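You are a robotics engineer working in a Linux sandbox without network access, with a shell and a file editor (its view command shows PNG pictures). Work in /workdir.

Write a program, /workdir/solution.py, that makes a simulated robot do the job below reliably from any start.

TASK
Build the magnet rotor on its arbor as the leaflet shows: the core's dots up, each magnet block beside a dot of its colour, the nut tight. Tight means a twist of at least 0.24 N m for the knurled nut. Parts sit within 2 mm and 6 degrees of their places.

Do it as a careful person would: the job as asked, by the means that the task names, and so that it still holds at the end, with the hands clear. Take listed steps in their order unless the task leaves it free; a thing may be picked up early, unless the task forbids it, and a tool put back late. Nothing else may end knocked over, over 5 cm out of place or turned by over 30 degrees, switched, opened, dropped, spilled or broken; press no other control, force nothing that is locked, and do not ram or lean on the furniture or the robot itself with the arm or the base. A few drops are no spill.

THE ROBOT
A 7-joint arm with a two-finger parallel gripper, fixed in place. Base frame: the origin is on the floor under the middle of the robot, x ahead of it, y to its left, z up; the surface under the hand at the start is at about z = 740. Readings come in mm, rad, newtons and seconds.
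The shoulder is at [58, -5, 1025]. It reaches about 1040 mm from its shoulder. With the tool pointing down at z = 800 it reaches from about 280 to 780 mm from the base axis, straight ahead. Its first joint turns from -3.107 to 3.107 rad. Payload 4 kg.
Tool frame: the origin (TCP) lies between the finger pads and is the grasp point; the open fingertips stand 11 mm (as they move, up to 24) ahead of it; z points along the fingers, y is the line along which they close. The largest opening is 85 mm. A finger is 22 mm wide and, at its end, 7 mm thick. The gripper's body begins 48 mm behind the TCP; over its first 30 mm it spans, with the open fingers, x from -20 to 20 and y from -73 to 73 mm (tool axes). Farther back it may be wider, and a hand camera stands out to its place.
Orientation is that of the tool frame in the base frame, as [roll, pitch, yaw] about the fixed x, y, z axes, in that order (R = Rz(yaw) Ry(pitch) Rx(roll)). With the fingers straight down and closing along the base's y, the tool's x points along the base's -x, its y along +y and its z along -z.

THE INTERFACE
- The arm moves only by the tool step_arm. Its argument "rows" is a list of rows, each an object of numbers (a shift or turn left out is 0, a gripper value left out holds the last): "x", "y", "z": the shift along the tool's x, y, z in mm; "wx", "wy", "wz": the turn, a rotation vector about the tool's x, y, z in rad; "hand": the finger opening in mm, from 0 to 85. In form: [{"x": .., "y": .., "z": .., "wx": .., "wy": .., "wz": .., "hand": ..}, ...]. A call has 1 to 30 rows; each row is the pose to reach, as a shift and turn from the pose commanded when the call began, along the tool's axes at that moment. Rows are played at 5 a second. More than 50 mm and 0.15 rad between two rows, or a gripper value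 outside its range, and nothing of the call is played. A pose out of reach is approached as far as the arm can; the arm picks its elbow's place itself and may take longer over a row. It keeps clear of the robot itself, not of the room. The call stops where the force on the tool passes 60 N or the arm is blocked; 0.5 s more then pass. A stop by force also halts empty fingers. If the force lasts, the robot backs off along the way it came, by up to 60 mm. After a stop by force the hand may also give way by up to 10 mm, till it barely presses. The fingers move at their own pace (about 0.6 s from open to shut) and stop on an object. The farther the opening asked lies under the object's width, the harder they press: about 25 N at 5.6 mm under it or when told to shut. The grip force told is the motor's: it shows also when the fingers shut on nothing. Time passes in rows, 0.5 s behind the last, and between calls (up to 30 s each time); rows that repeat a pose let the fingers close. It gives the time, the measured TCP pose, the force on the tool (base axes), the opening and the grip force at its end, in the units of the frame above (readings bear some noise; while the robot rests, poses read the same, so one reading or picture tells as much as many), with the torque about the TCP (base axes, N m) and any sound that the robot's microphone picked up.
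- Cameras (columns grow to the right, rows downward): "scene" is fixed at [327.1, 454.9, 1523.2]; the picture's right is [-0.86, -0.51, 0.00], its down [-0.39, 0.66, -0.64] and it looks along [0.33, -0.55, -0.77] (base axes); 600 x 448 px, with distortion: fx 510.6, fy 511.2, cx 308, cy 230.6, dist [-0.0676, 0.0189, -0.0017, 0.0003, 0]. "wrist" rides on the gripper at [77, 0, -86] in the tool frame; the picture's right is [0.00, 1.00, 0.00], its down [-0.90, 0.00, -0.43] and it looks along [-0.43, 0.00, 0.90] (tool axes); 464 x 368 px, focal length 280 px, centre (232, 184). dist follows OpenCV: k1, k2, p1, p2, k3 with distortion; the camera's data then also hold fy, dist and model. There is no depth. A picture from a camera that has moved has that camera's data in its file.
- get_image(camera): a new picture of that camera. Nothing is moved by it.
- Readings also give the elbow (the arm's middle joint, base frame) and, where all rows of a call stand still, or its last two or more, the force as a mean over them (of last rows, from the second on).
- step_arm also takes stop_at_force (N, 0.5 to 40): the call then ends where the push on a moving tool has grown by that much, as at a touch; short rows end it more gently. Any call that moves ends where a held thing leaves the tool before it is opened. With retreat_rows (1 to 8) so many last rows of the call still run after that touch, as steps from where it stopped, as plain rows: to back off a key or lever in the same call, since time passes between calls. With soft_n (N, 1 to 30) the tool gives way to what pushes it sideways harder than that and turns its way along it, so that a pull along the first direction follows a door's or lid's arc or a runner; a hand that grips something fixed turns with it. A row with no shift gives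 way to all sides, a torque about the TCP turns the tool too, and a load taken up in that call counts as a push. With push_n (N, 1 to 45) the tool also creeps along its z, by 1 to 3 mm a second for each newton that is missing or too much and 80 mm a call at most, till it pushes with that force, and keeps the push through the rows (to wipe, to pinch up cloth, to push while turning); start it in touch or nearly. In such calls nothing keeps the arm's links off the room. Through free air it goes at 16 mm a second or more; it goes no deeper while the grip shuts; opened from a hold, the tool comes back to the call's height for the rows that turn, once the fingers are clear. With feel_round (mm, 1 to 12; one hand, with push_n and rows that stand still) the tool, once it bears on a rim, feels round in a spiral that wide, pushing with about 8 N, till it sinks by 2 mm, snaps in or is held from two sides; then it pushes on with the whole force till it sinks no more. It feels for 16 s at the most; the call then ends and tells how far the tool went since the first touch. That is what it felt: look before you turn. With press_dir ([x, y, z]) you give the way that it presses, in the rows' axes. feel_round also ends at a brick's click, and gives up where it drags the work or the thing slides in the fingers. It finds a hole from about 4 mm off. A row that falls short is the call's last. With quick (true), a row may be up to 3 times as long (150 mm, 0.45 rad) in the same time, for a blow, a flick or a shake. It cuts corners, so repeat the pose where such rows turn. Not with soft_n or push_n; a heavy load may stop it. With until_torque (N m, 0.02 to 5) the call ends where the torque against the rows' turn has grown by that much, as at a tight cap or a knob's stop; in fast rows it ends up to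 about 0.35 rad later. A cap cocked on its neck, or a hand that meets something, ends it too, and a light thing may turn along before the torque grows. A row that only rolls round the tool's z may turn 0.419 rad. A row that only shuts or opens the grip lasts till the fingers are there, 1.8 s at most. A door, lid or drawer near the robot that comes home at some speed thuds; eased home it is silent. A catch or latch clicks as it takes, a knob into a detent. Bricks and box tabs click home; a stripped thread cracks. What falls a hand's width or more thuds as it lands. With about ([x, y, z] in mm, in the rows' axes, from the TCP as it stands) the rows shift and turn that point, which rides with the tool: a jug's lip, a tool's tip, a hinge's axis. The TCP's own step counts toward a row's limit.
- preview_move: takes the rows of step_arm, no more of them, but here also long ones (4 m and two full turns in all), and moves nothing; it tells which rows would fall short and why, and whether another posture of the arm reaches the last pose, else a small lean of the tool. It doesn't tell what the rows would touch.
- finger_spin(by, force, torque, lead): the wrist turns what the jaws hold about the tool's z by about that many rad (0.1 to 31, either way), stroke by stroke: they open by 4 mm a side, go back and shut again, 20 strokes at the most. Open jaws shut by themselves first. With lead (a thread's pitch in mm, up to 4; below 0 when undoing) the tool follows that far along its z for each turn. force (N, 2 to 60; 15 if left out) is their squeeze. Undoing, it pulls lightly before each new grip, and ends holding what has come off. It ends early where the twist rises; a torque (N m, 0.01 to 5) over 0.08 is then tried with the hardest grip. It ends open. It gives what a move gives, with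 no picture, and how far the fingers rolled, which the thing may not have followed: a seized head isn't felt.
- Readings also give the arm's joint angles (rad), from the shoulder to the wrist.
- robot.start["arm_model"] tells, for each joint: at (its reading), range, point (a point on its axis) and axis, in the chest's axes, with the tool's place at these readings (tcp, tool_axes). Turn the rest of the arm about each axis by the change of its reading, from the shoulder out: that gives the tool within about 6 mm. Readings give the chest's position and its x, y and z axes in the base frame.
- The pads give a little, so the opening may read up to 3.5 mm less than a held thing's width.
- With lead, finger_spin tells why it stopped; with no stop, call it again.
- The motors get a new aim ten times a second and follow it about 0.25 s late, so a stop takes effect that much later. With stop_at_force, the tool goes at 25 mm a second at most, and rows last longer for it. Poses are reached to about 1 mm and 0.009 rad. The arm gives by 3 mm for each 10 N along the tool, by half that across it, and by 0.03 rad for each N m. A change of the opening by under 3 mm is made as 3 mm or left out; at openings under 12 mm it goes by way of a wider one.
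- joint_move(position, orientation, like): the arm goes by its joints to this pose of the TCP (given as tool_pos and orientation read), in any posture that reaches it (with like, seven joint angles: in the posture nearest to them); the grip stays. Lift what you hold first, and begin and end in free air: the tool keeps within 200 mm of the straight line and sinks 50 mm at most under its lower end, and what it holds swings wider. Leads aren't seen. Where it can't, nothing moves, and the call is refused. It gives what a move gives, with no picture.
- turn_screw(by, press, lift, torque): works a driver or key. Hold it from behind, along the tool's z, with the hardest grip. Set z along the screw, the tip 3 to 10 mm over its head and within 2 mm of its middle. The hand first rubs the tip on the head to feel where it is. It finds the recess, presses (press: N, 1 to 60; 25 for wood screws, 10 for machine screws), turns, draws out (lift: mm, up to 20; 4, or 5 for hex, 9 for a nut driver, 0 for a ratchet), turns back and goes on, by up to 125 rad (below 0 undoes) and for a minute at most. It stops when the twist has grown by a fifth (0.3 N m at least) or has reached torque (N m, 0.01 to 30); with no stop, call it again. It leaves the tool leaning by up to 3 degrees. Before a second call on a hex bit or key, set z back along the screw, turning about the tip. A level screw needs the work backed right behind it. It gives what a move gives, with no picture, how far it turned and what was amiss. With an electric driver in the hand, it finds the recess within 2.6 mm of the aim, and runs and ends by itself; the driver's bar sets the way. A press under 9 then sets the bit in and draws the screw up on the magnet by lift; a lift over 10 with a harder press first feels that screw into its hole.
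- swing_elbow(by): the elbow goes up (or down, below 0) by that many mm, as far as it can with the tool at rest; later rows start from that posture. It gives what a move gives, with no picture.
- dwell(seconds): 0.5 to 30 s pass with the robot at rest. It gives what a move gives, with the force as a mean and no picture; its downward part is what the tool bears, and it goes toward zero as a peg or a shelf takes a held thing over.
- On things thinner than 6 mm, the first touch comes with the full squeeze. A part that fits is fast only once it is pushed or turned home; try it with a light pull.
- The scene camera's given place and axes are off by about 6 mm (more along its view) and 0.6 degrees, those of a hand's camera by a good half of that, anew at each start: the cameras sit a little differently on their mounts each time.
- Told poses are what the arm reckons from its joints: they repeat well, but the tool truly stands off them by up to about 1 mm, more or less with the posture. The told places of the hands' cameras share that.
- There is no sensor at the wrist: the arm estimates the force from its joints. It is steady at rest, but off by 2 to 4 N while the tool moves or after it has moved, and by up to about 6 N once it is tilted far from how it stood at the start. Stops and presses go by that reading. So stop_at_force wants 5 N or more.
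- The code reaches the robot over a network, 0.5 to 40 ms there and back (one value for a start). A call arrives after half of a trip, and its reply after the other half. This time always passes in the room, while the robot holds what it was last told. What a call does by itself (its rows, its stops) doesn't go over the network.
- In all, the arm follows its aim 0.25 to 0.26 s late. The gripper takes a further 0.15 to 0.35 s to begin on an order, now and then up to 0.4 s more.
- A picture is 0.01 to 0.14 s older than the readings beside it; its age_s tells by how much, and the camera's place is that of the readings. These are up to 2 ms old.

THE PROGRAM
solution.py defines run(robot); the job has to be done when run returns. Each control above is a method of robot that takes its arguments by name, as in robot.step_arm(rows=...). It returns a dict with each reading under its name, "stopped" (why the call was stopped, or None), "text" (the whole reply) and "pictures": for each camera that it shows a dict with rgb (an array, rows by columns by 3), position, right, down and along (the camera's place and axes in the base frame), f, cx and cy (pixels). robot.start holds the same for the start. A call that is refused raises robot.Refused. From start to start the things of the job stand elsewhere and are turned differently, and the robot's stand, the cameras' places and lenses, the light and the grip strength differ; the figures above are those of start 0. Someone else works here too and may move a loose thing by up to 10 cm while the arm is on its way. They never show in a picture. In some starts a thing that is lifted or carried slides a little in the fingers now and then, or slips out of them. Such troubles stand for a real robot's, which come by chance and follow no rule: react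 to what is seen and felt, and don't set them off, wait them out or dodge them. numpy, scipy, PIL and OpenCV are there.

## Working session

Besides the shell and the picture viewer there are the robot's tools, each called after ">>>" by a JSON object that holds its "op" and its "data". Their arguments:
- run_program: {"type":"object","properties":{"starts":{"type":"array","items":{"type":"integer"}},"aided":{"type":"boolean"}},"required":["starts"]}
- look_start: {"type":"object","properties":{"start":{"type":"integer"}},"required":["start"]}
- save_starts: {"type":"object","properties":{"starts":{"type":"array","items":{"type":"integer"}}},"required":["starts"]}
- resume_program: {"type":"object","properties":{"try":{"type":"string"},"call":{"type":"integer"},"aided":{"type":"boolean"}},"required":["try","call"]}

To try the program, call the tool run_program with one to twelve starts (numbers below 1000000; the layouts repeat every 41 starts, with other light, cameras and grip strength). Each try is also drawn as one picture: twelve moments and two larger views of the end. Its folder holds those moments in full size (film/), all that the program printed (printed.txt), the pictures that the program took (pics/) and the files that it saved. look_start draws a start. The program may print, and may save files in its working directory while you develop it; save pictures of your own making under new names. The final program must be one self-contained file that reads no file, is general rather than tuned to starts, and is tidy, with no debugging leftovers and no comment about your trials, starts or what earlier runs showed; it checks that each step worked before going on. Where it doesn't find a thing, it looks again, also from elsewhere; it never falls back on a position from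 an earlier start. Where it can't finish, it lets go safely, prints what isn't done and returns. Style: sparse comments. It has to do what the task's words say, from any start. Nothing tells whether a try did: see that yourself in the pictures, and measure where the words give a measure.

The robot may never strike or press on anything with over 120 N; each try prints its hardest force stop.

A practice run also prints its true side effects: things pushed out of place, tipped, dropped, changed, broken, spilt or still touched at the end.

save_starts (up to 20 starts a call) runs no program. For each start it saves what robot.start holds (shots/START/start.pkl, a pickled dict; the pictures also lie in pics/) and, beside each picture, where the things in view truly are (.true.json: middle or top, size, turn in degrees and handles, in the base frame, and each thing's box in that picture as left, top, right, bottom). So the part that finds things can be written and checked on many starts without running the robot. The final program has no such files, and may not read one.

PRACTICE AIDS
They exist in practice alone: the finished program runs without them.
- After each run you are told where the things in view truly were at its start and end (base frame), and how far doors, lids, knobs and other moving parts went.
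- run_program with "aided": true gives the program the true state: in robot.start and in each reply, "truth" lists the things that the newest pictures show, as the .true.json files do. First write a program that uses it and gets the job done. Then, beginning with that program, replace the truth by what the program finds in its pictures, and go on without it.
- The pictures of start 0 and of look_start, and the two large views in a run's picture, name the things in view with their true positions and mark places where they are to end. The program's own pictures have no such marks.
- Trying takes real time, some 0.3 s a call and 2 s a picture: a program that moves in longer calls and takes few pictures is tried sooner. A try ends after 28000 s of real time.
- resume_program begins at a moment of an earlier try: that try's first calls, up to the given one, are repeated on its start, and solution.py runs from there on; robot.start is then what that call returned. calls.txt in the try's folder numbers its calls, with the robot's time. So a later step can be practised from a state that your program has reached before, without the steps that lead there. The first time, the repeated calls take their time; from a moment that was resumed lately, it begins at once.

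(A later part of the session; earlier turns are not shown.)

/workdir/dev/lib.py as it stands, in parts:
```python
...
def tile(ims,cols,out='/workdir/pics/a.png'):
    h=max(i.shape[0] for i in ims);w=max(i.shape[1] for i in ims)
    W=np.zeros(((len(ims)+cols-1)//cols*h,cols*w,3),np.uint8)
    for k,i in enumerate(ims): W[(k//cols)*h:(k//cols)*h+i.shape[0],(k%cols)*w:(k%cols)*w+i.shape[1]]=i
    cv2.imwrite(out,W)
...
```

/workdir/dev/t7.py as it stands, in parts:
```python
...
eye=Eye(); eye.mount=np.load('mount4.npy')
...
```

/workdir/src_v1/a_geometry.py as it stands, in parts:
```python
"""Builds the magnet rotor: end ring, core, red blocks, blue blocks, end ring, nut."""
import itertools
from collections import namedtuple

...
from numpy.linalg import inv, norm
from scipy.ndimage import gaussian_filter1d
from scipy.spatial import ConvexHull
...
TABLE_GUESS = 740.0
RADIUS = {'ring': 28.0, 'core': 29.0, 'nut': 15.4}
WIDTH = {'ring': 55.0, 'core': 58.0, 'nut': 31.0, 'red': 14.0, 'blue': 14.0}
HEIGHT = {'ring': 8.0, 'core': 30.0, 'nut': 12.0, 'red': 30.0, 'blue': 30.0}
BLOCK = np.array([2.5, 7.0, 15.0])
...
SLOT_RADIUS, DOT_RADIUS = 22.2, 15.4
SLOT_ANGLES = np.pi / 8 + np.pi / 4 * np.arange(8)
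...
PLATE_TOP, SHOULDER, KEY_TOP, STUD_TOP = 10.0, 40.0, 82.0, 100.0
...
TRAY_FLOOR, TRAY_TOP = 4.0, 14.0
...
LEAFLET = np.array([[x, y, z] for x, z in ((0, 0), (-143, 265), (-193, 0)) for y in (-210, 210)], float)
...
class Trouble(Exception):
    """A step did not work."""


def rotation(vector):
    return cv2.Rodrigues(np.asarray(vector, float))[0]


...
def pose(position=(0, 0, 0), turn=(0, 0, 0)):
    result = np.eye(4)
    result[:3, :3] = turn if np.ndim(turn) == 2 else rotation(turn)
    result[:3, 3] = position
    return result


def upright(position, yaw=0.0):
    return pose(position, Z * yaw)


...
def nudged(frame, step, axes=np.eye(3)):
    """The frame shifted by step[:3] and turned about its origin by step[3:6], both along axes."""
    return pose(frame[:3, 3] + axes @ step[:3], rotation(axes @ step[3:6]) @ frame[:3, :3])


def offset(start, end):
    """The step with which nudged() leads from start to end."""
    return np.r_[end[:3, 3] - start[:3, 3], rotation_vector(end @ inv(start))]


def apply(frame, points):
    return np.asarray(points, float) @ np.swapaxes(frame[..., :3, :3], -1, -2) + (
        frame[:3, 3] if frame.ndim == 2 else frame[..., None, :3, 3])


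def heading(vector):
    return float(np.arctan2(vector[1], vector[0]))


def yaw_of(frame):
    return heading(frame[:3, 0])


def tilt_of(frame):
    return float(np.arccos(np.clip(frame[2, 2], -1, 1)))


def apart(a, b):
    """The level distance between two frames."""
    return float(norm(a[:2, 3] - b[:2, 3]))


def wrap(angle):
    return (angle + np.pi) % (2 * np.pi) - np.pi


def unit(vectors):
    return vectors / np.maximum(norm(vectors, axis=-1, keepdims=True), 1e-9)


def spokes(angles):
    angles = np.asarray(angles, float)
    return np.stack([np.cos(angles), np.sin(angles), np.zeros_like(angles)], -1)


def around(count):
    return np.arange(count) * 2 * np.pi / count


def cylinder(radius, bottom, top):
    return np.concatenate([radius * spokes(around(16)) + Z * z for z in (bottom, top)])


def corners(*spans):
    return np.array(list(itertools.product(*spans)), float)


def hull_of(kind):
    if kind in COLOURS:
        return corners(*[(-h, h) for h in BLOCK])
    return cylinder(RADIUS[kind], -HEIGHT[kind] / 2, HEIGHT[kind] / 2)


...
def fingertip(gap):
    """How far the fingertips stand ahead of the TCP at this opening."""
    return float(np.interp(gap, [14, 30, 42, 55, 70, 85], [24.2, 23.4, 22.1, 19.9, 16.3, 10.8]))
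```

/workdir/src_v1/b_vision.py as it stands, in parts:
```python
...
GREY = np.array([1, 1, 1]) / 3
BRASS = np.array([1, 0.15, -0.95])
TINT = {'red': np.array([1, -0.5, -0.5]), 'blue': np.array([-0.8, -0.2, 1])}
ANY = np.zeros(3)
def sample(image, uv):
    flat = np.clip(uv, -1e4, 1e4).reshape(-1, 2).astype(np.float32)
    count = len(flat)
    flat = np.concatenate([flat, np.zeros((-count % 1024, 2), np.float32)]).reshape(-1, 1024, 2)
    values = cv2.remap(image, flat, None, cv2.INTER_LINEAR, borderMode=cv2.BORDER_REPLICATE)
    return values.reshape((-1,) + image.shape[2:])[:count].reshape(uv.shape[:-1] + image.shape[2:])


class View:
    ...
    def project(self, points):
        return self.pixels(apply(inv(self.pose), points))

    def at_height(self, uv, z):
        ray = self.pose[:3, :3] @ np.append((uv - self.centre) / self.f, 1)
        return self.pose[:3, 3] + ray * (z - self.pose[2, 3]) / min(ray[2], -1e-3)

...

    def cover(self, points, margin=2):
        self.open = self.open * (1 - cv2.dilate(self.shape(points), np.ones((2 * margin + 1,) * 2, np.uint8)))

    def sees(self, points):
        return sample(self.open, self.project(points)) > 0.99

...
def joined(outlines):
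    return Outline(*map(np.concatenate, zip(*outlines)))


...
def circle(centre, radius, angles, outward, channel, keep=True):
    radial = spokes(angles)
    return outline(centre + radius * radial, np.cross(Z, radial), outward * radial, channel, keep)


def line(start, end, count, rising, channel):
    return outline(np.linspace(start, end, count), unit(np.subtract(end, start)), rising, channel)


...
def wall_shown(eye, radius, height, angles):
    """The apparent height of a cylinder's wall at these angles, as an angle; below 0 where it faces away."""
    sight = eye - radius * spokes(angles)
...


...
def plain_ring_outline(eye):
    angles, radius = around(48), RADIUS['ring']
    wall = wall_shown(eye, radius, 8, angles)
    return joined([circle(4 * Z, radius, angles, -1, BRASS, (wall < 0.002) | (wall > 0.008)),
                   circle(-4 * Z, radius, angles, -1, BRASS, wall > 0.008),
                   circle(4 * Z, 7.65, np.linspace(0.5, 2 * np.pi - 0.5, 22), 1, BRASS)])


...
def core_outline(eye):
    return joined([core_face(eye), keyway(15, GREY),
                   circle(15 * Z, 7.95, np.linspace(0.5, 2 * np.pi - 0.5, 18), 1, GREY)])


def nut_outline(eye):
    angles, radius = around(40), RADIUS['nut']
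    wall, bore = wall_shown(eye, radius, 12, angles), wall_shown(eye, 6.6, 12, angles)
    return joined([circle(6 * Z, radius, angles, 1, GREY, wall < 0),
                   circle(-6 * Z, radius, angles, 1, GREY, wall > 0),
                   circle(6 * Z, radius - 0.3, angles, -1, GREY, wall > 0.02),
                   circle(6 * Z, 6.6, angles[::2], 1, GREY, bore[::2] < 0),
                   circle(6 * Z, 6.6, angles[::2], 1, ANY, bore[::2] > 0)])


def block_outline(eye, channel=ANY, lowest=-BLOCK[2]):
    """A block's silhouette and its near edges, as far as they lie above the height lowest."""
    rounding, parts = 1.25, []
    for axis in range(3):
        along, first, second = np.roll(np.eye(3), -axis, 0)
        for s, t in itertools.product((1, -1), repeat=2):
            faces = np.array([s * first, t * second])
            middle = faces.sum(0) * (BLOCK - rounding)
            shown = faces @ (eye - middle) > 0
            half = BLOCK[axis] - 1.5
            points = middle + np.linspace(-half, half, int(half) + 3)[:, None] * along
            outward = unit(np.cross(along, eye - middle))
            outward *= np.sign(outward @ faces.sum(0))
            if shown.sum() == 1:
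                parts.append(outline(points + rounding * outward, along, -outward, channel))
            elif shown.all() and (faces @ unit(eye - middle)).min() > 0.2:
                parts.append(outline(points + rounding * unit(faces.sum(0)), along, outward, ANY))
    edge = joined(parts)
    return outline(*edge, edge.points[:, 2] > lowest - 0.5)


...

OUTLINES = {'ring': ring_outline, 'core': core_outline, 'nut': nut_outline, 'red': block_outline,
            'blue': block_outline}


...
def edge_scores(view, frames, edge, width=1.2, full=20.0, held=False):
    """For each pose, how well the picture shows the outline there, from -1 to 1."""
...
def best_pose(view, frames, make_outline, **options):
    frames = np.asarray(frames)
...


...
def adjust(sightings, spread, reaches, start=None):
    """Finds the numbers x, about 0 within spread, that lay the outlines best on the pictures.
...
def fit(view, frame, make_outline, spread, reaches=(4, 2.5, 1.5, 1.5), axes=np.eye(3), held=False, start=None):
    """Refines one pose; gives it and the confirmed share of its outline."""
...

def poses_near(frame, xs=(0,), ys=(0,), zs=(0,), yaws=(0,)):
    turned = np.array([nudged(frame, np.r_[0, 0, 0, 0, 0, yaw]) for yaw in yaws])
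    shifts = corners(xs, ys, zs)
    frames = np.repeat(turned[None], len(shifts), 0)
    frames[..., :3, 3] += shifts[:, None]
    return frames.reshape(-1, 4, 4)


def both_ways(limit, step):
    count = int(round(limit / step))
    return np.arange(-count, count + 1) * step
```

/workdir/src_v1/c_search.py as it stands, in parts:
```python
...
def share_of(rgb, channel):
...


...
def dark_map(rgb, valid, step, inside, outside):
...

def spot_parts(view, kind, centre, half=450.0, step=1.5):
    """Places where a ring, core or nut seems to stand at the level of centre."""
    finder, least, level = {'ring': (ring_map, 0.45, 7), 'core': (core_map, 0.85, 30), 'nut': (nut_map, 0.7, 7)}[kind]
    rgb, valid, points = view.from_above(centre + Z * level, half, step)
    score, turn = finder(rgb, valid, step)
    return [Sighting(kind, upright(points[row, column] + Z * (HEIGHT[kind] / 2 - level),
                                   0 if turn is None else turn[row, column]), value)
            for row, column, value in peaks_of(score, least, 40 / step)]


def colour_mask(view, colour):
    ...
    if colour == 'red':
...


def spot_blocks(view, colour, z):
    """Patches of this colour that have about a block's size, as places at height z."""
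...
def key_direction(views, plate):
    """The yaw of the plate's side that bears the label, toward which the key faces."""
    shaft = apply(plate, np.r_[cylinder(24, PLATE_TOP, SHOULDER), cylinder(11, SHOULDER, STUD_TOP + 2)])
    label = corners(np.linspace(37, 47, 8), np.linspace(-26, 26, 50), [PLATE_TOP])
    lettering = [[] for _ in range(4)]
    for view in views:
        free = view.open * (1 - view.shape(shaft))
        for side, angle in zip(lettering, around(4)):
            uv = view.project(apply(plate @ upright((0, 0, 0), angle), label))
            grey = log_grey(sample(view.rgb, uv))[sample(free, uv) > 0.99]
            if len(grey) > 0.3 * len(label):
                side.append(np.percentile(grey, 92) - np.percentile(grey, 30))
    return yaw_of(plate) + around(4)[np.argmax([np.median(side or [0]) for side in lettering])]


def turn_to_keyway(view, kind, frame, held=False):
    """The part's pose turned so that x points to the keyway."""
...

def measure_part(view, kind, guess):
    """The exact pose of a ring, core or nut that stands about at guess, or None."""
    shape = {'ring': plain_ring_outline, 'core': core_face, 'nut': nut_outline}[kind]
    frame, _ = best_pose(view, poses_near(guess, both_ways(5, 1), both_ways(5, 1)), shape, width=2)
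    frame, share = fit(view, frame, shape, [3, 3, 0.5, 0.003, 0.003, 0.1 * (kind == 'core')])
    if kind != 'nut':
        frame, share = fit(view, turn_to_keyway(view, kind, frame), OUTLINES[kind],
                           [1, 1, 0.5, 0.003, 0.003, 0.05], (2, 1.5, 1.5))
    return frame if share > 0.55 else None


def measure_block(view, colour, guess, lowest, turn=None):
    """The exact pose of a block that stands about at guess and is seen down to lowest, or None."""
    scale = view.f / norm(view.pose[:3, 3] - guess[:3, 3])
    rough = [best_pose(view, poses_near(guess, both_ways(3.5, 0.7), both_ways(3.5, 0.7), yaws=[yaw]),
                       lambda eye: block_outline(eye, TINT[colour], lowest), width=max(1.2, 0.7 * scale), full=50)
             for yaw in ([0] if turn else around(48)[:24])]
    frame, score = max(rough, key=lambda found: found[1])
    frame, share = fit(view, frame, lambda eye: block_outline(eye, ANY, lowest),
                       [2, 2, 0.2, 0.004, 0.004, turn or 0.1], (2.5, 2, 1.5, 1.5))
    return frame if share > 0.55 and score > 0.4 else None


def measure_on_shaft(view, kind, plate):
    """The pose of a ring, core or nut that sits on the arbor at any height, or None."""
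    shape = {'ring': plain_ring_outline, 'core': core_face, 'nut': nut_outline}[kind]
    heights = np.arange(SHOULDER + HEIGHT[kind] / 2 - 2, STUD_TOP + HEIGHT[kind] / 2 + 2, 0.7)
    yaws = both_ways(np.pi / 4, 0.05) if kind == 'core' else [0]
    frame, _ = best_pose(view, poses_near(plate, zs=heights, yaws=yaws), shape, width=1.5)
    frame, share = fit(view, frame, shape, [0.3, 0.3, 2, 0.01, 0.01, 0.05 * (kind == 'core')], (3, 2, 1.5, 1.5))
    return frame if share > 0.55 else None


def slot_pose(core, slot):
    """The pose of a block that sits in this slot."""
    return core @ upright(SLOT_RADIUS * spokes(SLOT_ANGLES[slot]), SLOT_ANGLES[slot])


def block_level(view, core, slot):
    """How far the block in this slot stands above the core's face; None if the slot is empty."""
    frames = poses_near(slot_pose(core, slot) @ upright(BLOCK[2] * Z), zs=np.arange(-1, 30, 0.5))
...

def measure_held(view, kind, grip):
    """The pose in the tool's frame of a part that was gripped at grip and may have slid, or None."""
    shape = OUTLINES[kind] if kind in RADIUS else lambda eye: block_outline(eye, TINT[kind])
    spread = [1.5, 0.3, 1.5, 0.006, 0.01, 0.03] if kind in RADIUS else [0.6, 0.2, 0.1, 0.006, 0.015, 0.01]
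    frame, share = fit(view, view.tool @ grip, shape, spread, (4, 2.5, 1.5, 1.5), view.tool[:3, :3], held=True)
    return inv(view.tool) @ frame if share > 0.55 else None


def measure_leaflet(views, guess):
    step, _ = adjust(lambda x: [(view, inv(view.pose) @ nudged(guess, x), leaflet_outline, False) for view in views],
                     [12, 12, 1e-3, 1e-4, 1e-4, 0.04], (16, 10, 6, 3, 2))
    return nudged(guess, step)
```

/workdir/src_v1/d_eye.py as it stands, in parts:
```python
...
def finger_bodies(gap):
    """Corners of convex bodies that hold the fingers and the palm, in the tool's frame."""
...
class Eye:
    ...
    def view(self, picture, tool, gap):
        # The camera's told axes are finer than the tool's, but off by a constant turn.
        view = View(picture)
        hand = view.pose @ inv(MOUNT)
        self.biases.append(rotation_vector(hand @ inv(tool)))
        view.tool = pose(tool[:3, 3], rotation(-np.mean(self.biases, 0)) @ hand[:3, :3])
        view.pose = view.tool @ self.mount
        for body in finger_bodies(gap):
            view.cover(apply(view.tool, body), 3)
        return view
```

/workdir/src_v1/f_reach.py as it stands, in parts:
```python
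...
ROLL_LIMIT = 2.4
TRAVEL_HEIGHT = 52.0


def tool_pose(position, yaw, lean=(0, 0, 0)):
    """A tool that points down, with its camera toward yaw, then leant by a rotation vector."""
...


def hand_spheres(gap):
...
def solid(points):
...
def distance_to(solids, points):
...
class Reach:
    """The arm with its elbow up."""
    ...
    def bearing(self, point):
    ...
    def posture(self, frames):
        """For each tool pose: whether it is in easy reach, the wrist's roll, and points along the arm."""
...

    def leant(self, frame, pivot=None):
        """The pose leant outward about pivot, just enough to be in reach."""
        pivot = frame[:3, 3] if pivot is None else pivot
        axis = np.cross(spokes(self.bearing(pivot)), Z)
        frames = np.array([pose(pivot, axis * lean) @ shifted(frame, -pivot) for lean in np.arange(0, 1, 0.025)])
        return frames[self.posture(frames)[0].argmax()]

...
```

```bash
cd /workdir/src; python3 - <<'E'
def sub(p,a,b,n=1):
    s=open(p).read(); assert a in s,(p,a); open(p,'w').write(s.replace(a,b,n))
p='a_geometry.py'
sub(p,"import itertools\n","import copy\nimport itertools\n")
sub(p,"import gaussian_filter1d","import gaussian_filter1d, maximum_filter1d")
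sub(p,"""WIDTH = {'ring': 55.0, 'core': 58.0, 'nut': 31.0, 'red': 14.0, 'blue': 14.0}
""","""BORE = {'ring': 7.65, 'core': 7.95, 'nut': 6.6}
WIDTH = {'ring': 55.0, 'core': 58.0, 'nut': 31.0, 'red': 14.0, 'blue': 14.0}
""")
sub(p,'''    """A step did not work."""
''','''    """A step did not work."""


class Missing(Trouble):
    """A part was searched for in vain."""
''')
sub(p,"""def apart(a, b):""","""def stands(frame):
    return tilt_of(frame) < 0.06


def apart(a, b):""")
sub(p,"""def cylinder(radius""","""def both_ways(limit, step):
    count = int(round(limit / step))
    return np.arange(-count, count + 1) * step


def cylinder(radius""")
p='b_vision.py'
sub(p,"""

def both_ways(limit, step):
    count = int(round(limit / step))
    return np.arange(-count, count + 1) * step
""","")
sub(p,"""    def cover(self, points, margin=2):
        self.open = self.open * (1 - cv2.dilate(self.shape(points), np.ones((2 * margin + 1,) * 2, np.uint8)))
""","""    def without(self, bodies, margin=2):
        \"\"\"This view with the convex bodies masked out.\"\"\"
        view = copy.copy(self)
        for body in bodies:
            view.open = view.open * (1 - cv2.dilate(self.shape(body), np.ones((2 * margin + 1,) * 2, np.uint8)))
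        return view
""")
sub(p,"circle(4 * Z, 7.65, np","circle(4 * Z, BORE['ring'], np")
sub(p,"circle(15 * Z, 7.95, np","circle(15 * Z, BORE['core'], np")
sub(p,"wall_shown(eye, 6.6, 12, angles)","wall_shown(eye, BORE['nut'], 12, angles)")
sub(p,"circle(6 * Z, 6.6,","circle(6 * Z, BORE['nut'],",2)
sub(p,"def block_outline(eye,",'''def drum_outline(eye, kind):
    """A ring, core or nut from any side: its silhouette, and the rim and bore of the face that shows."""
    radius, half, angles = RADIUS[kind], HEIGHT[kind] / 2, around(28)
    channel = {'ring': BRASS, 'core': ANY, 'nut': -GREY}[kind]
    wall, parts = wall_shown(eye, radius, 1, angles) > 0, []
    for s in (1, -1):
        face = s * eye[2] > half
        parts += [circle(s * half * Z, radius, angles, -1, channel, wall != face),
                  circle(s * half * Z, radius, angles, -1, ANY, wall & face),
                  circle(s * half * Z, BORE[kind], angles[::2], 1, ANY, s * unit(eye)[2] > 0.5)]
        if norm(eye[:2]) > 0.7 * norm(eye):
            side = spokes(heading(eye) + s * np.arccos(min(radius / norm(eye[:2]), 1)))
            parts.append(line(radius * side + (1 - half) * Z, radius * side + (half - 1) * Z, 6, -side, channel))
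    return joined(parts)


def block_outline(eye,''')
sub(p,"""OUTLINES = {'ring': ring_outline, 'core': core_outline, 'nut': nut_outline, 'red': block_outline,
            'blue': block_outline}
""","""def any_outline(kind):
    return lambda eye: drum_outline(eye, kind) if kind in RADIUS else block_outline(eye, TINT[kind])


PLAIN_OUTLINES = {'ring': plain_ring_outline, 'core': core_face, 'nut': nut_outline}
KEYED_OUTLINES = {'ring': ring_outline, 'core': core_outline, 'nut': nut_outline}
""")
sub(p,"def poses_near(",'''def fit_all(views, frame, make_outline, spread, reaches):
    """Refines one pose by several views; gives it and the confirmed share of its outline in each."""
    step, shares = adjust(lambda x: [(view, inv(view.pose) @ nudged(frame, x), make_outline, False) for view in views],
                          np.maximum(spread, 1e-4), reaches)
    return nudged(frame, step), shares


def poses_near(''')
p='c_search.py'
s=open(p).read()
a=s.index('def measure_part('); b=s.index('def slot_pose(')
s=s[:a]+'''def measure_part(view, kind, guess):
    """The exact pose of a ring, core or nut that stands about at guess, or None."""
    shape = PLAIN_OUTLINES[kind]
    frame, _ = best_pose(view, poses_near(guess, both_ways(5, 1), both_ways(5, 1)), shape, width=2)
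    frame, share = fit(view, frame, shape, [3, 3, 0.5, 0.003, 0.003, 0.1 * (kind == 'core')])
    if kind != 'nut':
        frame, share = fit(view, turn_to_keyway(view, kind, frame), KEYED_OUTLINES[kind],
                           [1, 1, 0.5, 0.003, 0.003, 0.05], (2, 1.5, 1.5))
    return frame if share > (0.45 if kind == 'nut' else 0.55) else None


def shows_colour(view, colour, frame):
    """Whether the picture has this colour where a block in this pose would show its upper end."""
    points = apply(frame, corners((-1, 1), (-4, 0, 4), (3, 7, 11)))
    return sample(colour_mask(view, colour).astype(np.float32), view.project(points)).mean() > 0.3


def measure_block(view, colour, guess, lowest, turn=None):
    """The exact pose of a block that stands about at guess and is seen down to lowest, or None."""
    scale = view.f / norm(view.pose[:3, 3] - guess[:3, 3])
    rough = [best_pose(view, poses_near(guess, both_ways(3.5, 0.7), both_ways(3.5, 0.7), yaws=[yaw]),
                       lambda eye: block_outline(eye, TINT[colour], lowest), width=max(1.2, 0.7 * scale), full=50)
             for yaw in ([0] if turn else around(48)[:24])]
    frame, share = fit(view, max(rough, key=lambda found: found[1])[0], lambda eye: block_outline(eye, ANY, lowest),
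                       [2, 2, 0.2, 0.004, 0.004, turn or 0.1], (2.5, 2, 1.5, 1.5))
    return frame if share > 0.55 and shows_colour(view, colour, frame) else None


def confirm(view, kind, frame):
    """The pose of a part, a little refined, if it is still there; else None."""
    shape = KEYED_OUTLINES[kind] if kind in RADIUS and stands(frame) else any_outline(kind)
    frame, share = fit(view, frame, shape, [1, 1, 0.3, 0.005, 0.005, 0.02], (3, 2, 1.5, 1.5))
    there = share > 0.3 if kind in RADIUS else share > 0.15 and shows_colour(view, kind, frame)
    return frame if there else None


def measure_on_shaft(view, kind, plate, lowest):
    """The pose of a ring, core or nut that sits on the arbor at this height or above, or None."""
    shape, heights = PLAIN_OUTLINES[kind], np.arange(lowest - 2, STUD_TOP + HEIGHT[kind] / 2 + 2, 0.7)
    yaws = both_ways(np.pi / 4, 0.05) if kind == 'core' else [0]
    frame, _ = best_pose(view, poses_near(plate, zs=heights, yaws=yaws), shape, width=1.5)
    frame, share = fit(view, frame, shape, [0.3, 0.3, 2, 0.01, 0.01, 0.05 * (kind == 'core')], (3, 2, 1.5, 1.5))
    return frame if share > 0.5 else None


'''+s[b:]
a=s.index('def measure_held(')
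s=s[:a]+'''def measure_held(view, kind, grip):
    """The pose in the tool's frame of a part that was gripped at grip and may have slid a little, or None."""
    shape = KEYED_OUTLINES.get(kind, any_outline(kind))
    spread = [1.5, 0.3, 1.5, 0.006, 0.01, 0.03] if kind in RADIUS else [0.3, 0.2, 0.1, 0.006, 0.012, 0.01]
    for reaches in (4, 2.5, 1.5, 1.5), (12, 8, 5, 3, 2, 1.5):
        frame, share = fit(view, view.tool @ grip, shape, spread, reaches, view.tool[:3, :3], held=True)
        if share > (0.5 if kind in RADIUS else 0.35):
            return inv(view.tool) @ frame
        spread = [4, 0.3, 4, 0.01, 0.15, 0.05]
    return None


# ---------------------------------------------------------------- parts that have fallen

def attitudes(kind):
    """Turns that cover the ways in which a part may lie."""
    if kind in COLOURS:
        tilts, rolls = ((0, 1), (0.5, 9), (0.9, 14), (1.25, 18), (np.pi / 2, 24)), around(12)[:6]
    else:
        tilts, rolls = ((0, 1), (0.2, 7), (0.42, 12), (0.7, 16), (np.pi / 2, 32)), [0]
    return [rotation(Z * yaw) @ rotation(Y * tilt) @ rotation(Z * roll) for tilt, count in tilts
            for yaw in around(count) if tilt < 1.5 or yaw < 3.1 for roll in rolls]


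def colour_centre(views, colour, near):
    """The point, within a hand's width of near, at which most views show this colour; or None."""
    points = near + corners(both_ways(60, 2), both_ways(60, 2), np.arange(2, STUD_TOP, 2))
    votes = sum(sample(cv2.GaussianBlur(colour_mask(view, colour) * view.open, (0, 0), 6), view.project(points))
                for view in views)
    return points[votes.argmax()] if votes.max() > 0.6 else None


def dot_pattern(views, core):
    """The strength and phase, as a complex number, of the dots on the face toward the core's +z."""
    angles = around(64)
    points = apply(core, HEIGHT['core'] / 2 * Z + DOT_RADIUS * spokes(angles))
    tints = [share_of(sample(view.rgb, view.project(points)), np.array([1, 0, -1]))
             for view in views if apply(inv(core), view.pose[:3, 3])[2] > 40]
    return np.mean(np.array(tints) * np.exp(4j * angles)) if tints else 0.04


def locate(views, kind, places):
    """The pose of a part that lies in any way with its middle (a block) or foot at one of the places, or None."""
    shape, rough = any_outline(kind), []
    for turn in attitudes(kind):
        frames = np.repeat(pose(turn=turn)[None], len(places), 0)
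        frames[:, :3, 3] = places + (kind in RADIUS) * Z * (hull_of(kind) @ turn[2]).max()
        middle = pose(frames[:, :3, 3].mean(0), turn)
        scores = sum(edge_scores(view, frames, shape(apply(inv(middle), view.pose[:3, 3])), 2.5, 40) for view in views)
        rough.append((frames[scores.argmax()], scores.max()))
    fits = [fit_all(views, frame, shape, [4, 4, 4, 0.2, 0.2, 0.2], (5, 4, 3, 2, 1.5, 1.5))
            for frame, _ in sorted(rough, key=lambda found: -found[1])[:10]]
    frame, shares = max(fits, key=lambda found: sum(found[1]))
    if sorted(shares)[-2] < 0.5:
        return None
    sides = [frame, frame @ pose(turn=np.pi * X)]
    if kind != 'core':
        return min(sides, key=tilt_of)
    frame = max(sides, key=lambda side: abs(dot_pattern(views, side)))
    return frame @ upright((0, 0, 0), np.angle(dot_pattern(views, frame)) / 4 - SLOT_ANGLES[0])
'''
s=s.replace('''def spot_parts(view, kind, centre, half=450.0, step=1.5):
    """Places where a ring, core or nut seems to stand at the level of centre."""
    finder, least, level = {'ring': (ring_map, 0.45, 7), 'core': (core_map, 0.85, 30), 'nut': (nut_map, 0.7, 7)}[kind]
''','''def fallen_core_map(rgb, valid, step):
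    return dark_map(rgb, valid, step, (0, 30), (55, 65)), None


SPOTTERS = [('core', core_map, 0.85, 30), ('ring', ring_map, 0.4, 7), ('nut', nut_map, 0.7, 7),
            ('core', fallen_core_map, 0.3, 20)]


def spot_parts(view, spotter, centre, half, step=1.5):
    """Places where a ring, core or nut seems to stand at the level of centre."""
    kind, finder, least, level = spotter
''')
s=s.replace('''    shaft = apply(plate, np.r_[''','''    shaft = apply(plate, np.r_[''').replace("free = view.open * (1 - view.shape(shaft))","free = view.without([shaft], 0).open")
open(p,'w').write(s)
sub('d_eye.py',"""        for body in finger_bodies(gap):
            view.cover(apply(view.tool, body), 3)
        return view
""","""        return view.without([apply(view.tool, body) for body in finger_bodies(gap)], 3)
""")
E
cat > e_arm.py <<'E'


# ---------------------------------------------------------------- the arm

DOWN = np.diag([1.0, -1.0, -1.0])
SCATTER = np.diag([0.25, 0.25, 0.5, 0.003, 0.003, 0.003]) ** 2


def straight(start, end, stride, turn=0.13):
    step = offset(start, end)
    count = int(max(norm(step[:3]) / stride, norm(step[3:]) / turn)) + 1
    return [nudged(start, step * (k + 1) / count) for k in range(count)]


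class Arm:
    """Plays tool poses and keeps an estimate of the commanded pose, to which all rows refer."""

    def __init__(self, robot):
        self.robot = robot
        self.restart(robot.start)

    def read(self, reply):
        self.gap, self.squeeze, self.stopped = reply['finger_gap'], reply['grip_force'], reply['stopped']
        self.tool = pose(reply['tool_pos'], Rotation.from_euler('xyz', reply['orientation']).as_matrix())
        self.roll = reply['joint angles'][6]

    def restart(self, reply):
        self.read(reply)
        self.aim, self.doubt = self.tool, 4 * SCATTER

    def follow(self, target):
        lever = np.eye(6)
        lever[:3, 3:] = np.cross(np.eye(3), self.aim[:3, 3] - target[:3, 3])
        doubt = lever @ self.doubt @ lever.T + SCATTER / 50
        gain = doubt @ inv(doubt + SCATTER)
        self.aim, self.doubt = nudged(target, gain @ offset(target, self.tool)), doubt - gain @ doubt

    def play(self, frames, hand=None, **options):
        """Moves through the poses; True if the tool got to the last one."""
        for first in range(0, len(frames), 29):
            batch = list(frames[first:first + 29])
            rows = []
            for frame in batch + batch[-1:]:
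                step = offset(np.eye(4), inv(self.aim) @ frame)
                rows.append(dict(zip(('x', 'y', 'z', 'wx', 'wy', 'wz'), map(float, step))))
                if hand is not None:
                    rows[-1]['hand'] = float(hand)
            reply = self.robot.step_arm(rows=rows, **options)
            self.read(reply)
            miss = offset(batch[-1], self.tool)
            if options and not self.stopped and 1.5 < norm(miss[:3]) < 9:
                self.aim = batch[-1]  # The tool bears on something and the arm gives.
            elif self.stopped or norm(miss[:3]) > 5 or norm(miss[3:]) > 0.04:
                self.restart(reply)
                return False
            else:
                self.follow(batch[-1])
        return True

    def feel(self, target, stride, force):
        """Moves straight toward target until something pushes back; gives the distance left."""
        way = unit(target[:3, 3] - self.aim[:3, 3])
        self.play(straight(self.aim, target, stride), stop_at_force=force)
        return float((target[:3, 3] - self.tool[:3, 3]) @ way)

    def set_hand(self, opening):
        self.read(self.robot.step_arm(rows=[{'hand': float(np.clip(opening, 0, 85))}]))
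E
python3 - <<'E'
p='/workdir/src/f_reach.py'; s=open(p).read()
a=s.index('    def leant('); 
s=s[:a]+'''    def all_leant(self, frames, pivots):
        """The poses leant outward about the pivots, just enough to be in reach."""
        result, trial, far = frames.copy(), frames.copy(), np.arange(len(frames))
        axes = np.cross(unit((pivots - self.shoulder) * [1, 1, 0]), Z)
        for lean in np.arange(0, 1, 0.025):
            turns = Rotation.from_rotvec(axes[far] * lean).as_matrix()
            trial[far, :3, :3] = turns @ frames[far, :3, :3]
            trial[far, :3, 3] = pivots[far] + np.einsum('nij,nj->ni', turns, frames[far, :3, 3] - pivots[far])
            fine = self.posture(trial[far])[0]
            result[far[fine]], far = trial[far[fine]], far[~fine]
            if not len(far):
                break
        return result

    def leant(self, frame):
        return self.all_leant(frame[None], frame[None, :3, 3])[0]

    def split(self, frame, roll=0.0):
        """Position, lean and yaw of a tool pose; the yaw is wound as near as can be to this wrist roll."""
        up = -frame[:3, 2]
        lean = unit(np.cross(Z, up)) * np.arccos(np.clip(up[2], -1, 1))
        near = self.bearing(frame[:3, 3]) + roll
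        return np.r_[frame[:3, 3], lean, near + wrap(yaw_of(rotation(-lean) @ frame[:3, :3]) - near)]


def even_steps(stations, stride):
    """Stations, as Reach.split() gives them, at even distances along the line through the given ones."""
    steps = np.diff(stations, axis=0)
    sizes = np.maximum(norm(steps[:, :3], axis=1) / stride, (norm(steps[:, 3:6], axis=1) + np.abs(steps[:, 6])) / 0.13)
    marks = np.r_[0, np.cumsum(sizes)]
    wanted = np.linspace(0, marks[-1], int(marks[-1] + 0.98) + 1)
    return np.column_stack([np.interp(wanted, marks, values) for values in np.transpose(stations)])


def poses_at(stations):
    return np.array([tool_pose(station[:3], station[6], station[3:6]) for station in stations])
'''
s=s.replace("TRAVEL_HEIGHT = 52.0\n","TRAVEL_HEIGHT = 52.0\nSTEEPEST = 1.05\n")
open(p,'w').write(s)
E
cat > g_bench.py <<'E'


# ---------------------------------------------------------------- what stands on the bench

class Thing:
    """A loose part that the hand's camera has measured."""

    def __init__(self, kind, frame):
        self.kind, self.pose = kind, frame

    def body(self):
        return apply(self.pose, hull_of(self.kind))


# A place where a part may be; a rough one wants a look from afar first.
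Hint = namedtuple('Hint', 'kind point rough')


class Bench:
    def __init__(self, start):
        self.reach = Reach(start)
        self.plate = self.leaflet = self.core = None
        self.things, self.hints, self.tried, self.pockets, self.feet = [], [], [], [], []
        self.built, self.filled = SHOULDER, set()

    @property
    def table(self):
        return TABLE_GUESS if self.plate is None else self.plate[2, 3]

    def on_arbor(self, height):
        return self.plate @ upright(Z * height)

    def parts(self, kind):
        return [thing for thing in self.things if thing.kind == kind]

    def pocket_of(self, frame):
        return next((pocket for pocket in self.pockets if norm((pocket - frame)[:3, 3]) < 5 and stands(frame)), None)

    def on_table(self, thing):
        return stands(thing.pose) and thing.body()[:, 2].min() < self.table + 2.5

    # -- bodies

    def rotor_bodies(self):
        bodies = [cylinder(15, PLATE_TOP, SHOULDER), cylinder(10, SHOULDER, KEY_TOP), cylinder(6.5, KEY_TOP, STUD_TOP)]
        bodies += [cylinder(29.5, SHOULDER, self.built)] * (self.built > SHOULDER)
        return [apply(self.plate, body) for body in bodies]

    def arbor_bodies(self):
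        if self.plate is None:
            return []
        bolts = [corners((-5, 5), (-5, 5), (0, PLATE_TOP + 6)) + at for at in corners((-46, 46), (-46, 46), [0])]
        base = [corners((-55, 55), (-55, 55), (0, PLATE_TOP)), cylinder(23, 0, PLATE_TOP + 7)]
        return [apply(self.plate, body) for body in base + bolts] + self.rotor_bodies()

    def leaflet_bodies(self):
        return [] if self.leaflet is None else [apply(self.leaflet, LEAFLET)]

    def tray_bodies(self):
        foot = -TRAY_FLOOR - BLOCK[2]
        layers = [corners((-11, 11), (-20, 20), (foot, foot + TRAY_TOP)),
                  corners((-23, 23), (-27, 27), (foot, foot + TRAY_FLOOR))]
        return [np.concatenate([apply(pocket, layer) for pocket in self.pockets]) for layer in layers if self.pockets]

    def colour_bodies(self):
        """What shows red or blue and is no loose block."""
        bodies = self.leaflet_bodies() + [thing.body() for thing in self.parts('core')]
        if self.core is not None:
            bodies += [apply(self.core, cylinder(3, 14, 15) + DOT_RADIUS * spokes(angle)) for angle in SLOT_ANGLES]
            bodies += [apply(slot_pose(self.core, slot), corners((-3, 3), (-7.5, 7.5), (14, 15)))
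                       for slot in self.filled]
        return bodies

    def solids(self, skip=None, arbor=True):
        bodies = [thing.body() for thing in self.things if thing is not skip]
        bodies += self.leaflet_bodies() + self.tray_bodies() + self.arbor_bodies() * arbor
        return [solid(body) for body in bodies] or [np.array([[0, 0, 1, -self.table]])]

    # -- room for the hand

    def clearance(self, frames, gap, solids, load=()):
        """For each tool pose, how far hand, arm and load stay from the solids."""
        spheres = np.r_[hand_spheres(gap), np.c_[np.reshape(load, (-1, 3)), np.zeros(len(load))]]
        links = self.reach.posture(frames)[2]
        centres = np.concatenate([apply(frames, spheres[:, :3]), links], 1)
        radii = np.r_[spheres[:, 3], np.full(links.shape[1], 50)]
        over_table = np.where(radii > 10, centres[..., 2] - self.table, np.inf)
        return (np.minimum(distance_to(solids, centres), over_table) - radii).min(1)

    def strain(self, frames, gap, solids, load=(), least=2.0):
        """A cost for each tool pose; infinite where it is out of reach or comes too near to something."""
        fine, roll, _ = self.reach.posture(frames)
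        fine &= np.abs(roll) < ROLL_LIMIT
        room = np.full(len(frames), -np.inf)
        room[fine] = self.clearance(frames[fine], gap, solids, load)
        return np.where(room > least, np.maximum(25 - room, 0) ** 2 / 40 + (roll / 2) ** 4, np.inf)

    def strain_up(self, frames, rises, *details):
        return np.max([self.strain(pose(Z * rise) @ frames, *details) for rise in rises], 0)

    def lookout(self, point, distance, gap, yaw):
        """A free pose, with about this yaw, from which the hand points at point."""
        solids, turns = self.solids(), both_ways(np.pi, 0.25)
        for extra in (0, 40, 100, 180):
            frames = np.array([tool_pose(point + Z * (distance + extra), yaw + turn) for turn in turns])
            frames = self.reach.all_leant(frames, np.tile(point, (len(turns), 1)))
            cost = 3 * self.strain(frames, gap, solids) + np.abs(turns)
            if cost.min() < 12:
                return frames[cost.argmin()]
        raise Trouble('there is no free place to look from')

    def lifted(self, stations, gap, load):
        """The stations, each raised as far as the things under it demand; None if there is no way over them."""
        frames, rises = poses_at(stations), np.r_[0:120:6, 120:360:20]
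        tips = corners((-11, 11), (-gap / 2, gap / 2), [fingertip(gap)])
        lowest = apply(frames, np.r_[tips, np.reshape(load, (-1, 3))])[..., 2].min(1)
        height = (38 if self.parts('core') else 20) if len(load) else TRAVEL_HEIGHT
        frames[:, 2, 3] += np.maximum(self.table + height - lowest, 0)
        grid = np.concatenate([pose(Z * rise) @ frames for rise in rises])
        grid = self.reach.all_leant(grid, grid[:, :3, 3])
        room = self.clearance(grid, gap, self.solids(), load).reshape(len(rises), -1)
        ramp = 3.0 * np.arange(len(frames))
        blocked = room < np.clip(np.minimum(room[0, 0] + ramp, room[0, -1] + ramp[::-1]) - 1, 3, 12)
        if blocked[-1].any():
            return None
        level = frames[:, 2, 3] + np.where(blocked, np.roll(rises, -1)[:, None], 0).max(0)
        level = maximum_filter1d(level, 3)
        frames[:, 2, 3] = np.minimum(np.maximum.accumulate(level), np.maximum.accumulate(level[::-1])[::-1])
        return np.array([self.reach.split(frame, station[6] - self.reach.bearing(station))
                         for frame, station in zip(self.reach.all_leant(frames, frames[:, :3, 3]), stations)])

    def route(self, start, end, roll, gap, load=()):
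        """Tool poses from start to end; a load is carried as low as is safe."""
        first, last = self.reach.split(start, roll), self.reach.split(end)
        if norm((last - first)[:2]) < 8 and norm((last - first)[3:]) < 0.15:
            return straight(start, end, 20)
        ways = []
        for detour in [np.zeros(3), *(70 * spokes(around(6))), *(150 * spokes(around(6)))]:
            line_of_travel = np.array([first, (first + last) / 2 + np.r_[detour, 0, 0, 0, 0], last])
            stations = even_steps(line_of_travel, 14)
            if len(load):
                stations[1:-1, 2] = min(first[2], last[2])
            stations = self.lifted(stations, gap, load)
            if stations is not None:
                ways.append((stations[:, 2].max() - max(first[2], last[2]) + norm(detour) / 4, stations))
                if ways[-1][0] < 70:
                    break
        if not ways:
            raise Trouble('there is no free way for the hand')
        stations = min(ways, key=lambda way: way[0])[1]
        return list(poses_at(np.r_[even_steps(np.array([first, stations[0]]), 15)[1:],
                                   even_steps(np.r_[stations, [last]], 26 if len(load) else 38)[1:]]))

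    def free_places(self, near):
        """Free places on the table, among those where things have stood, in easy reach; the best first."""
        feet = np.concatenate(self.arbor_bodies() + self.leaflet_bodies() + self.tray_bodies() + self.feet)
        places = self.plate[:3, 3] + corners(both_ways(320, 20), both_ways(320, 20), [0])
        border = ConvexHull(feet[:, :2]).equations
        outside = (places[:, :2] @ border[:, :2].T + border[:, 2]).max(1)
        room = np.minimum(distance_to(self.solids(), places + 2 * Z), 80) - np.maximum(outside, 0)
        level = np.array([tool_pose(place + Z * 85, self.reach.bearing(place)) for place in places])
        usable = (room > 35) & (outside < 30) & self.reach.posture(level)[0]
        return places[usable][np.argsort((norm(places - near, axis=1) / 10 - room)[usable])]

    # -- what the cameras show

    def add(self, thing):
        self.things.append(thing)
        self.feet += [thing.body()] * (thing.body()[:, 2].min() < self.table + 5)
        self.hints = [hint for hint in self.hints
                      if hint.kind != thing.kind or norm(hint.point[:2] - thing.pose[:2, 3]) > 30]

    def suspect(self, kind, point, rough):
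        point = np.r_[point[:2], self.table]
        if norm(point - self.plate[:3, 3]) < 600 and not any(
                hint.kind == kind and norm(hint.point - point) < 30 and hint.rough <= rough
                for hint in self.hints + self.tried):
            self.hints.append(Hint(kind, point, rough))

    def lose(self, kind, point):
        """Notes that a part has got away from about this point."""
        self.tried = []
        self.hints = [hint for hint in self.hints if hint.kind != kind]
        self.suspect(kind, point, True)

    def note(self, view):
        """Brings the things and hints up to date with what a view from the hand shows."""
        clear = view.without(self.arbor_bodies() + self.leaflet_bodies())
        for thing in list(self.things):
            if thing.kind in COLOURS:
                stale = clear.sees(thing.body()).all() and not shows_colour(view, thing.kind, thing.pose)
            else:
                stale = self.on_table(thing) and clear.sees(apply(thing.pose, 1.3 * hull_of(thing.kind))).all()
            if stale:
                self.things.remove(thing)
        centre = view.at_height(view.centre, self.table)
        half = min(1.3 * norm(centre - view.pose[:3, 3]), 420)
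        for spotter in SPOTTERS:
            rest = clear.without([thing.body() for thing in self.things])
            for spot in spot_parts(rest, spotter, centre, half):
                if all(apart(thing.pose, spot.pose) > 30 for thing in self.things if thing.kind in RADIUS):
                    frame = measure_part(clear, spot.kind, spot.pose) if spotter is not SPOTTERS[-1] else None
                    if frame is None:
                        self.suspect(spot.kind, spot.pose[:3, 3], False)
                    else:
                        self.add(Thing(spot.kind, frame))
        self.note_colours(view, False)

    def note_colours(self, view, rough):
        view = view.without(self.colour_bodies() + [thing.body() for thing in self.things if thing.kind in COLOURS],
                            4 if rough else 2)
        for colour in COLOURS:
            for spot in spot_blocks(view, colour, self.table + 15):
                self.suspect(colour, spot.pose[:3, 3], rough)

    def note_scene(self, view):
        """Adds the places where the scene camera seems to show loose parts."""
        clear = view.without(self.arbor_bodies() + self.leaflet_bodies() + [thing.body() for thing in self.things])
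        for spotter in SPOTTERS[::-1]:
            for spot in spot_parts(clear, spotter, self.plate[:3, 3], 600)[:2][::-1]:
                self.suspect(spot.kind, spot.pose[:3, 3], True)
        self.note_colours(view.without(self.rotor_bodies()), True)

    def note_tray(self, view):
        """Takes the rows of standing blocks in this view for the tray's pockets."""
        view = view.without(self.colour_bodies() + self.arbor_bodies())
        level = self.table + TRAY_FLOOR + BLOCK[2]
        blocks = [Thing(colour, measure_block(view, colour, upright([*spot.pose[:2, 3], level]), -2))
                  for colour in COLOURS for spot in spot_blocks(view, colour, level + 3)]
        pairs = [(a, b) for a, b in itertools.combinations([block for block in blocks if block.pose is not None], 2)
                 if a.kind == b.kind and 30 < apart(a.pose, b.pose) < 200]
        ways = np.array([np.exp(2j * heading((a.pose - b.pose)[:, 3])) for a, b in pairs])
        alike = max((np.abs(ways - way) < 0.08 for way in ways), key=np.sum, default=ways)
        for block in blocks:
            if alike.sum() >= 4 and any(block in pair for pair in itertools.compress(pairs, alike)):
                block.pose = upright(block.pose[:3, 3], np.angle(ways[alike].sum()) / 2 + np.pi / 2)
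                if self.pocket_of(block.pose) is None:
                    self.pockets.append(block.pose)
                    self.add(block)

    def locate(self, views, kind, near):
        """The pose of a part that lies in any way about near, or None."""
        others = [thing.body() for thing in self.things] + self.leaflet_bodies()
        if kind in COLOURS:
            views = [view.without(others + self.colour_bodies()) for view in views]
            centre = colour_centre(views, kind, near)
            if centre is None:
                return None
            span = both_ways(3, 1.5)
            tries = [(centre + corners(span, span, span), centre[2] < self.table + self.built - 5)]
        else:
            views, span = [view.without(others) for view in views], both_ways(48, 4)
            tries = [(near + corners(span, span, (1, 9, 17)), True)]
            if norm(near - self.plate[:3, 3]) < 90:
                tries.append((self.plate[:3, 3] + corners(span[4:-4], span[4:-4], self.built + np.r_[1, 9]), False))
        for places, below in tries:
            frame = locate([view.without(self.rotor_bodies()[-2 + below * -2:]) if below else view for view in views],
                           kind, places)
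            if frame is not None:
                return frame
        return None
E
sed -i 's/locate(\[view.without(self.rotor_bodies()\[-2 + below \* -2:\]) if below else view for view in views\],/locate([view.without(self.rotor_bodies() * bool(below)) for view in views], kind, places)/; /^                           kind, places)$/d' g_bench.py; tail -8 g_bench.py
```

```text
            tries = [(near + corners(span, span, (1, 9, 17)), True)]
            if norm(near - self.plate[:3, 3]) < 90:
                tries.append((self.plate[:3, 3] + corners(span[4:-4], span[4:-4], self.built + np.r_[1, 9]), False))
        for places, below in tries:
            frame = locate([view.without(self.rotor_bodies() * bool(below)) for view in views], kind, places)
            if frame is not None:
                return frame
        return None
```

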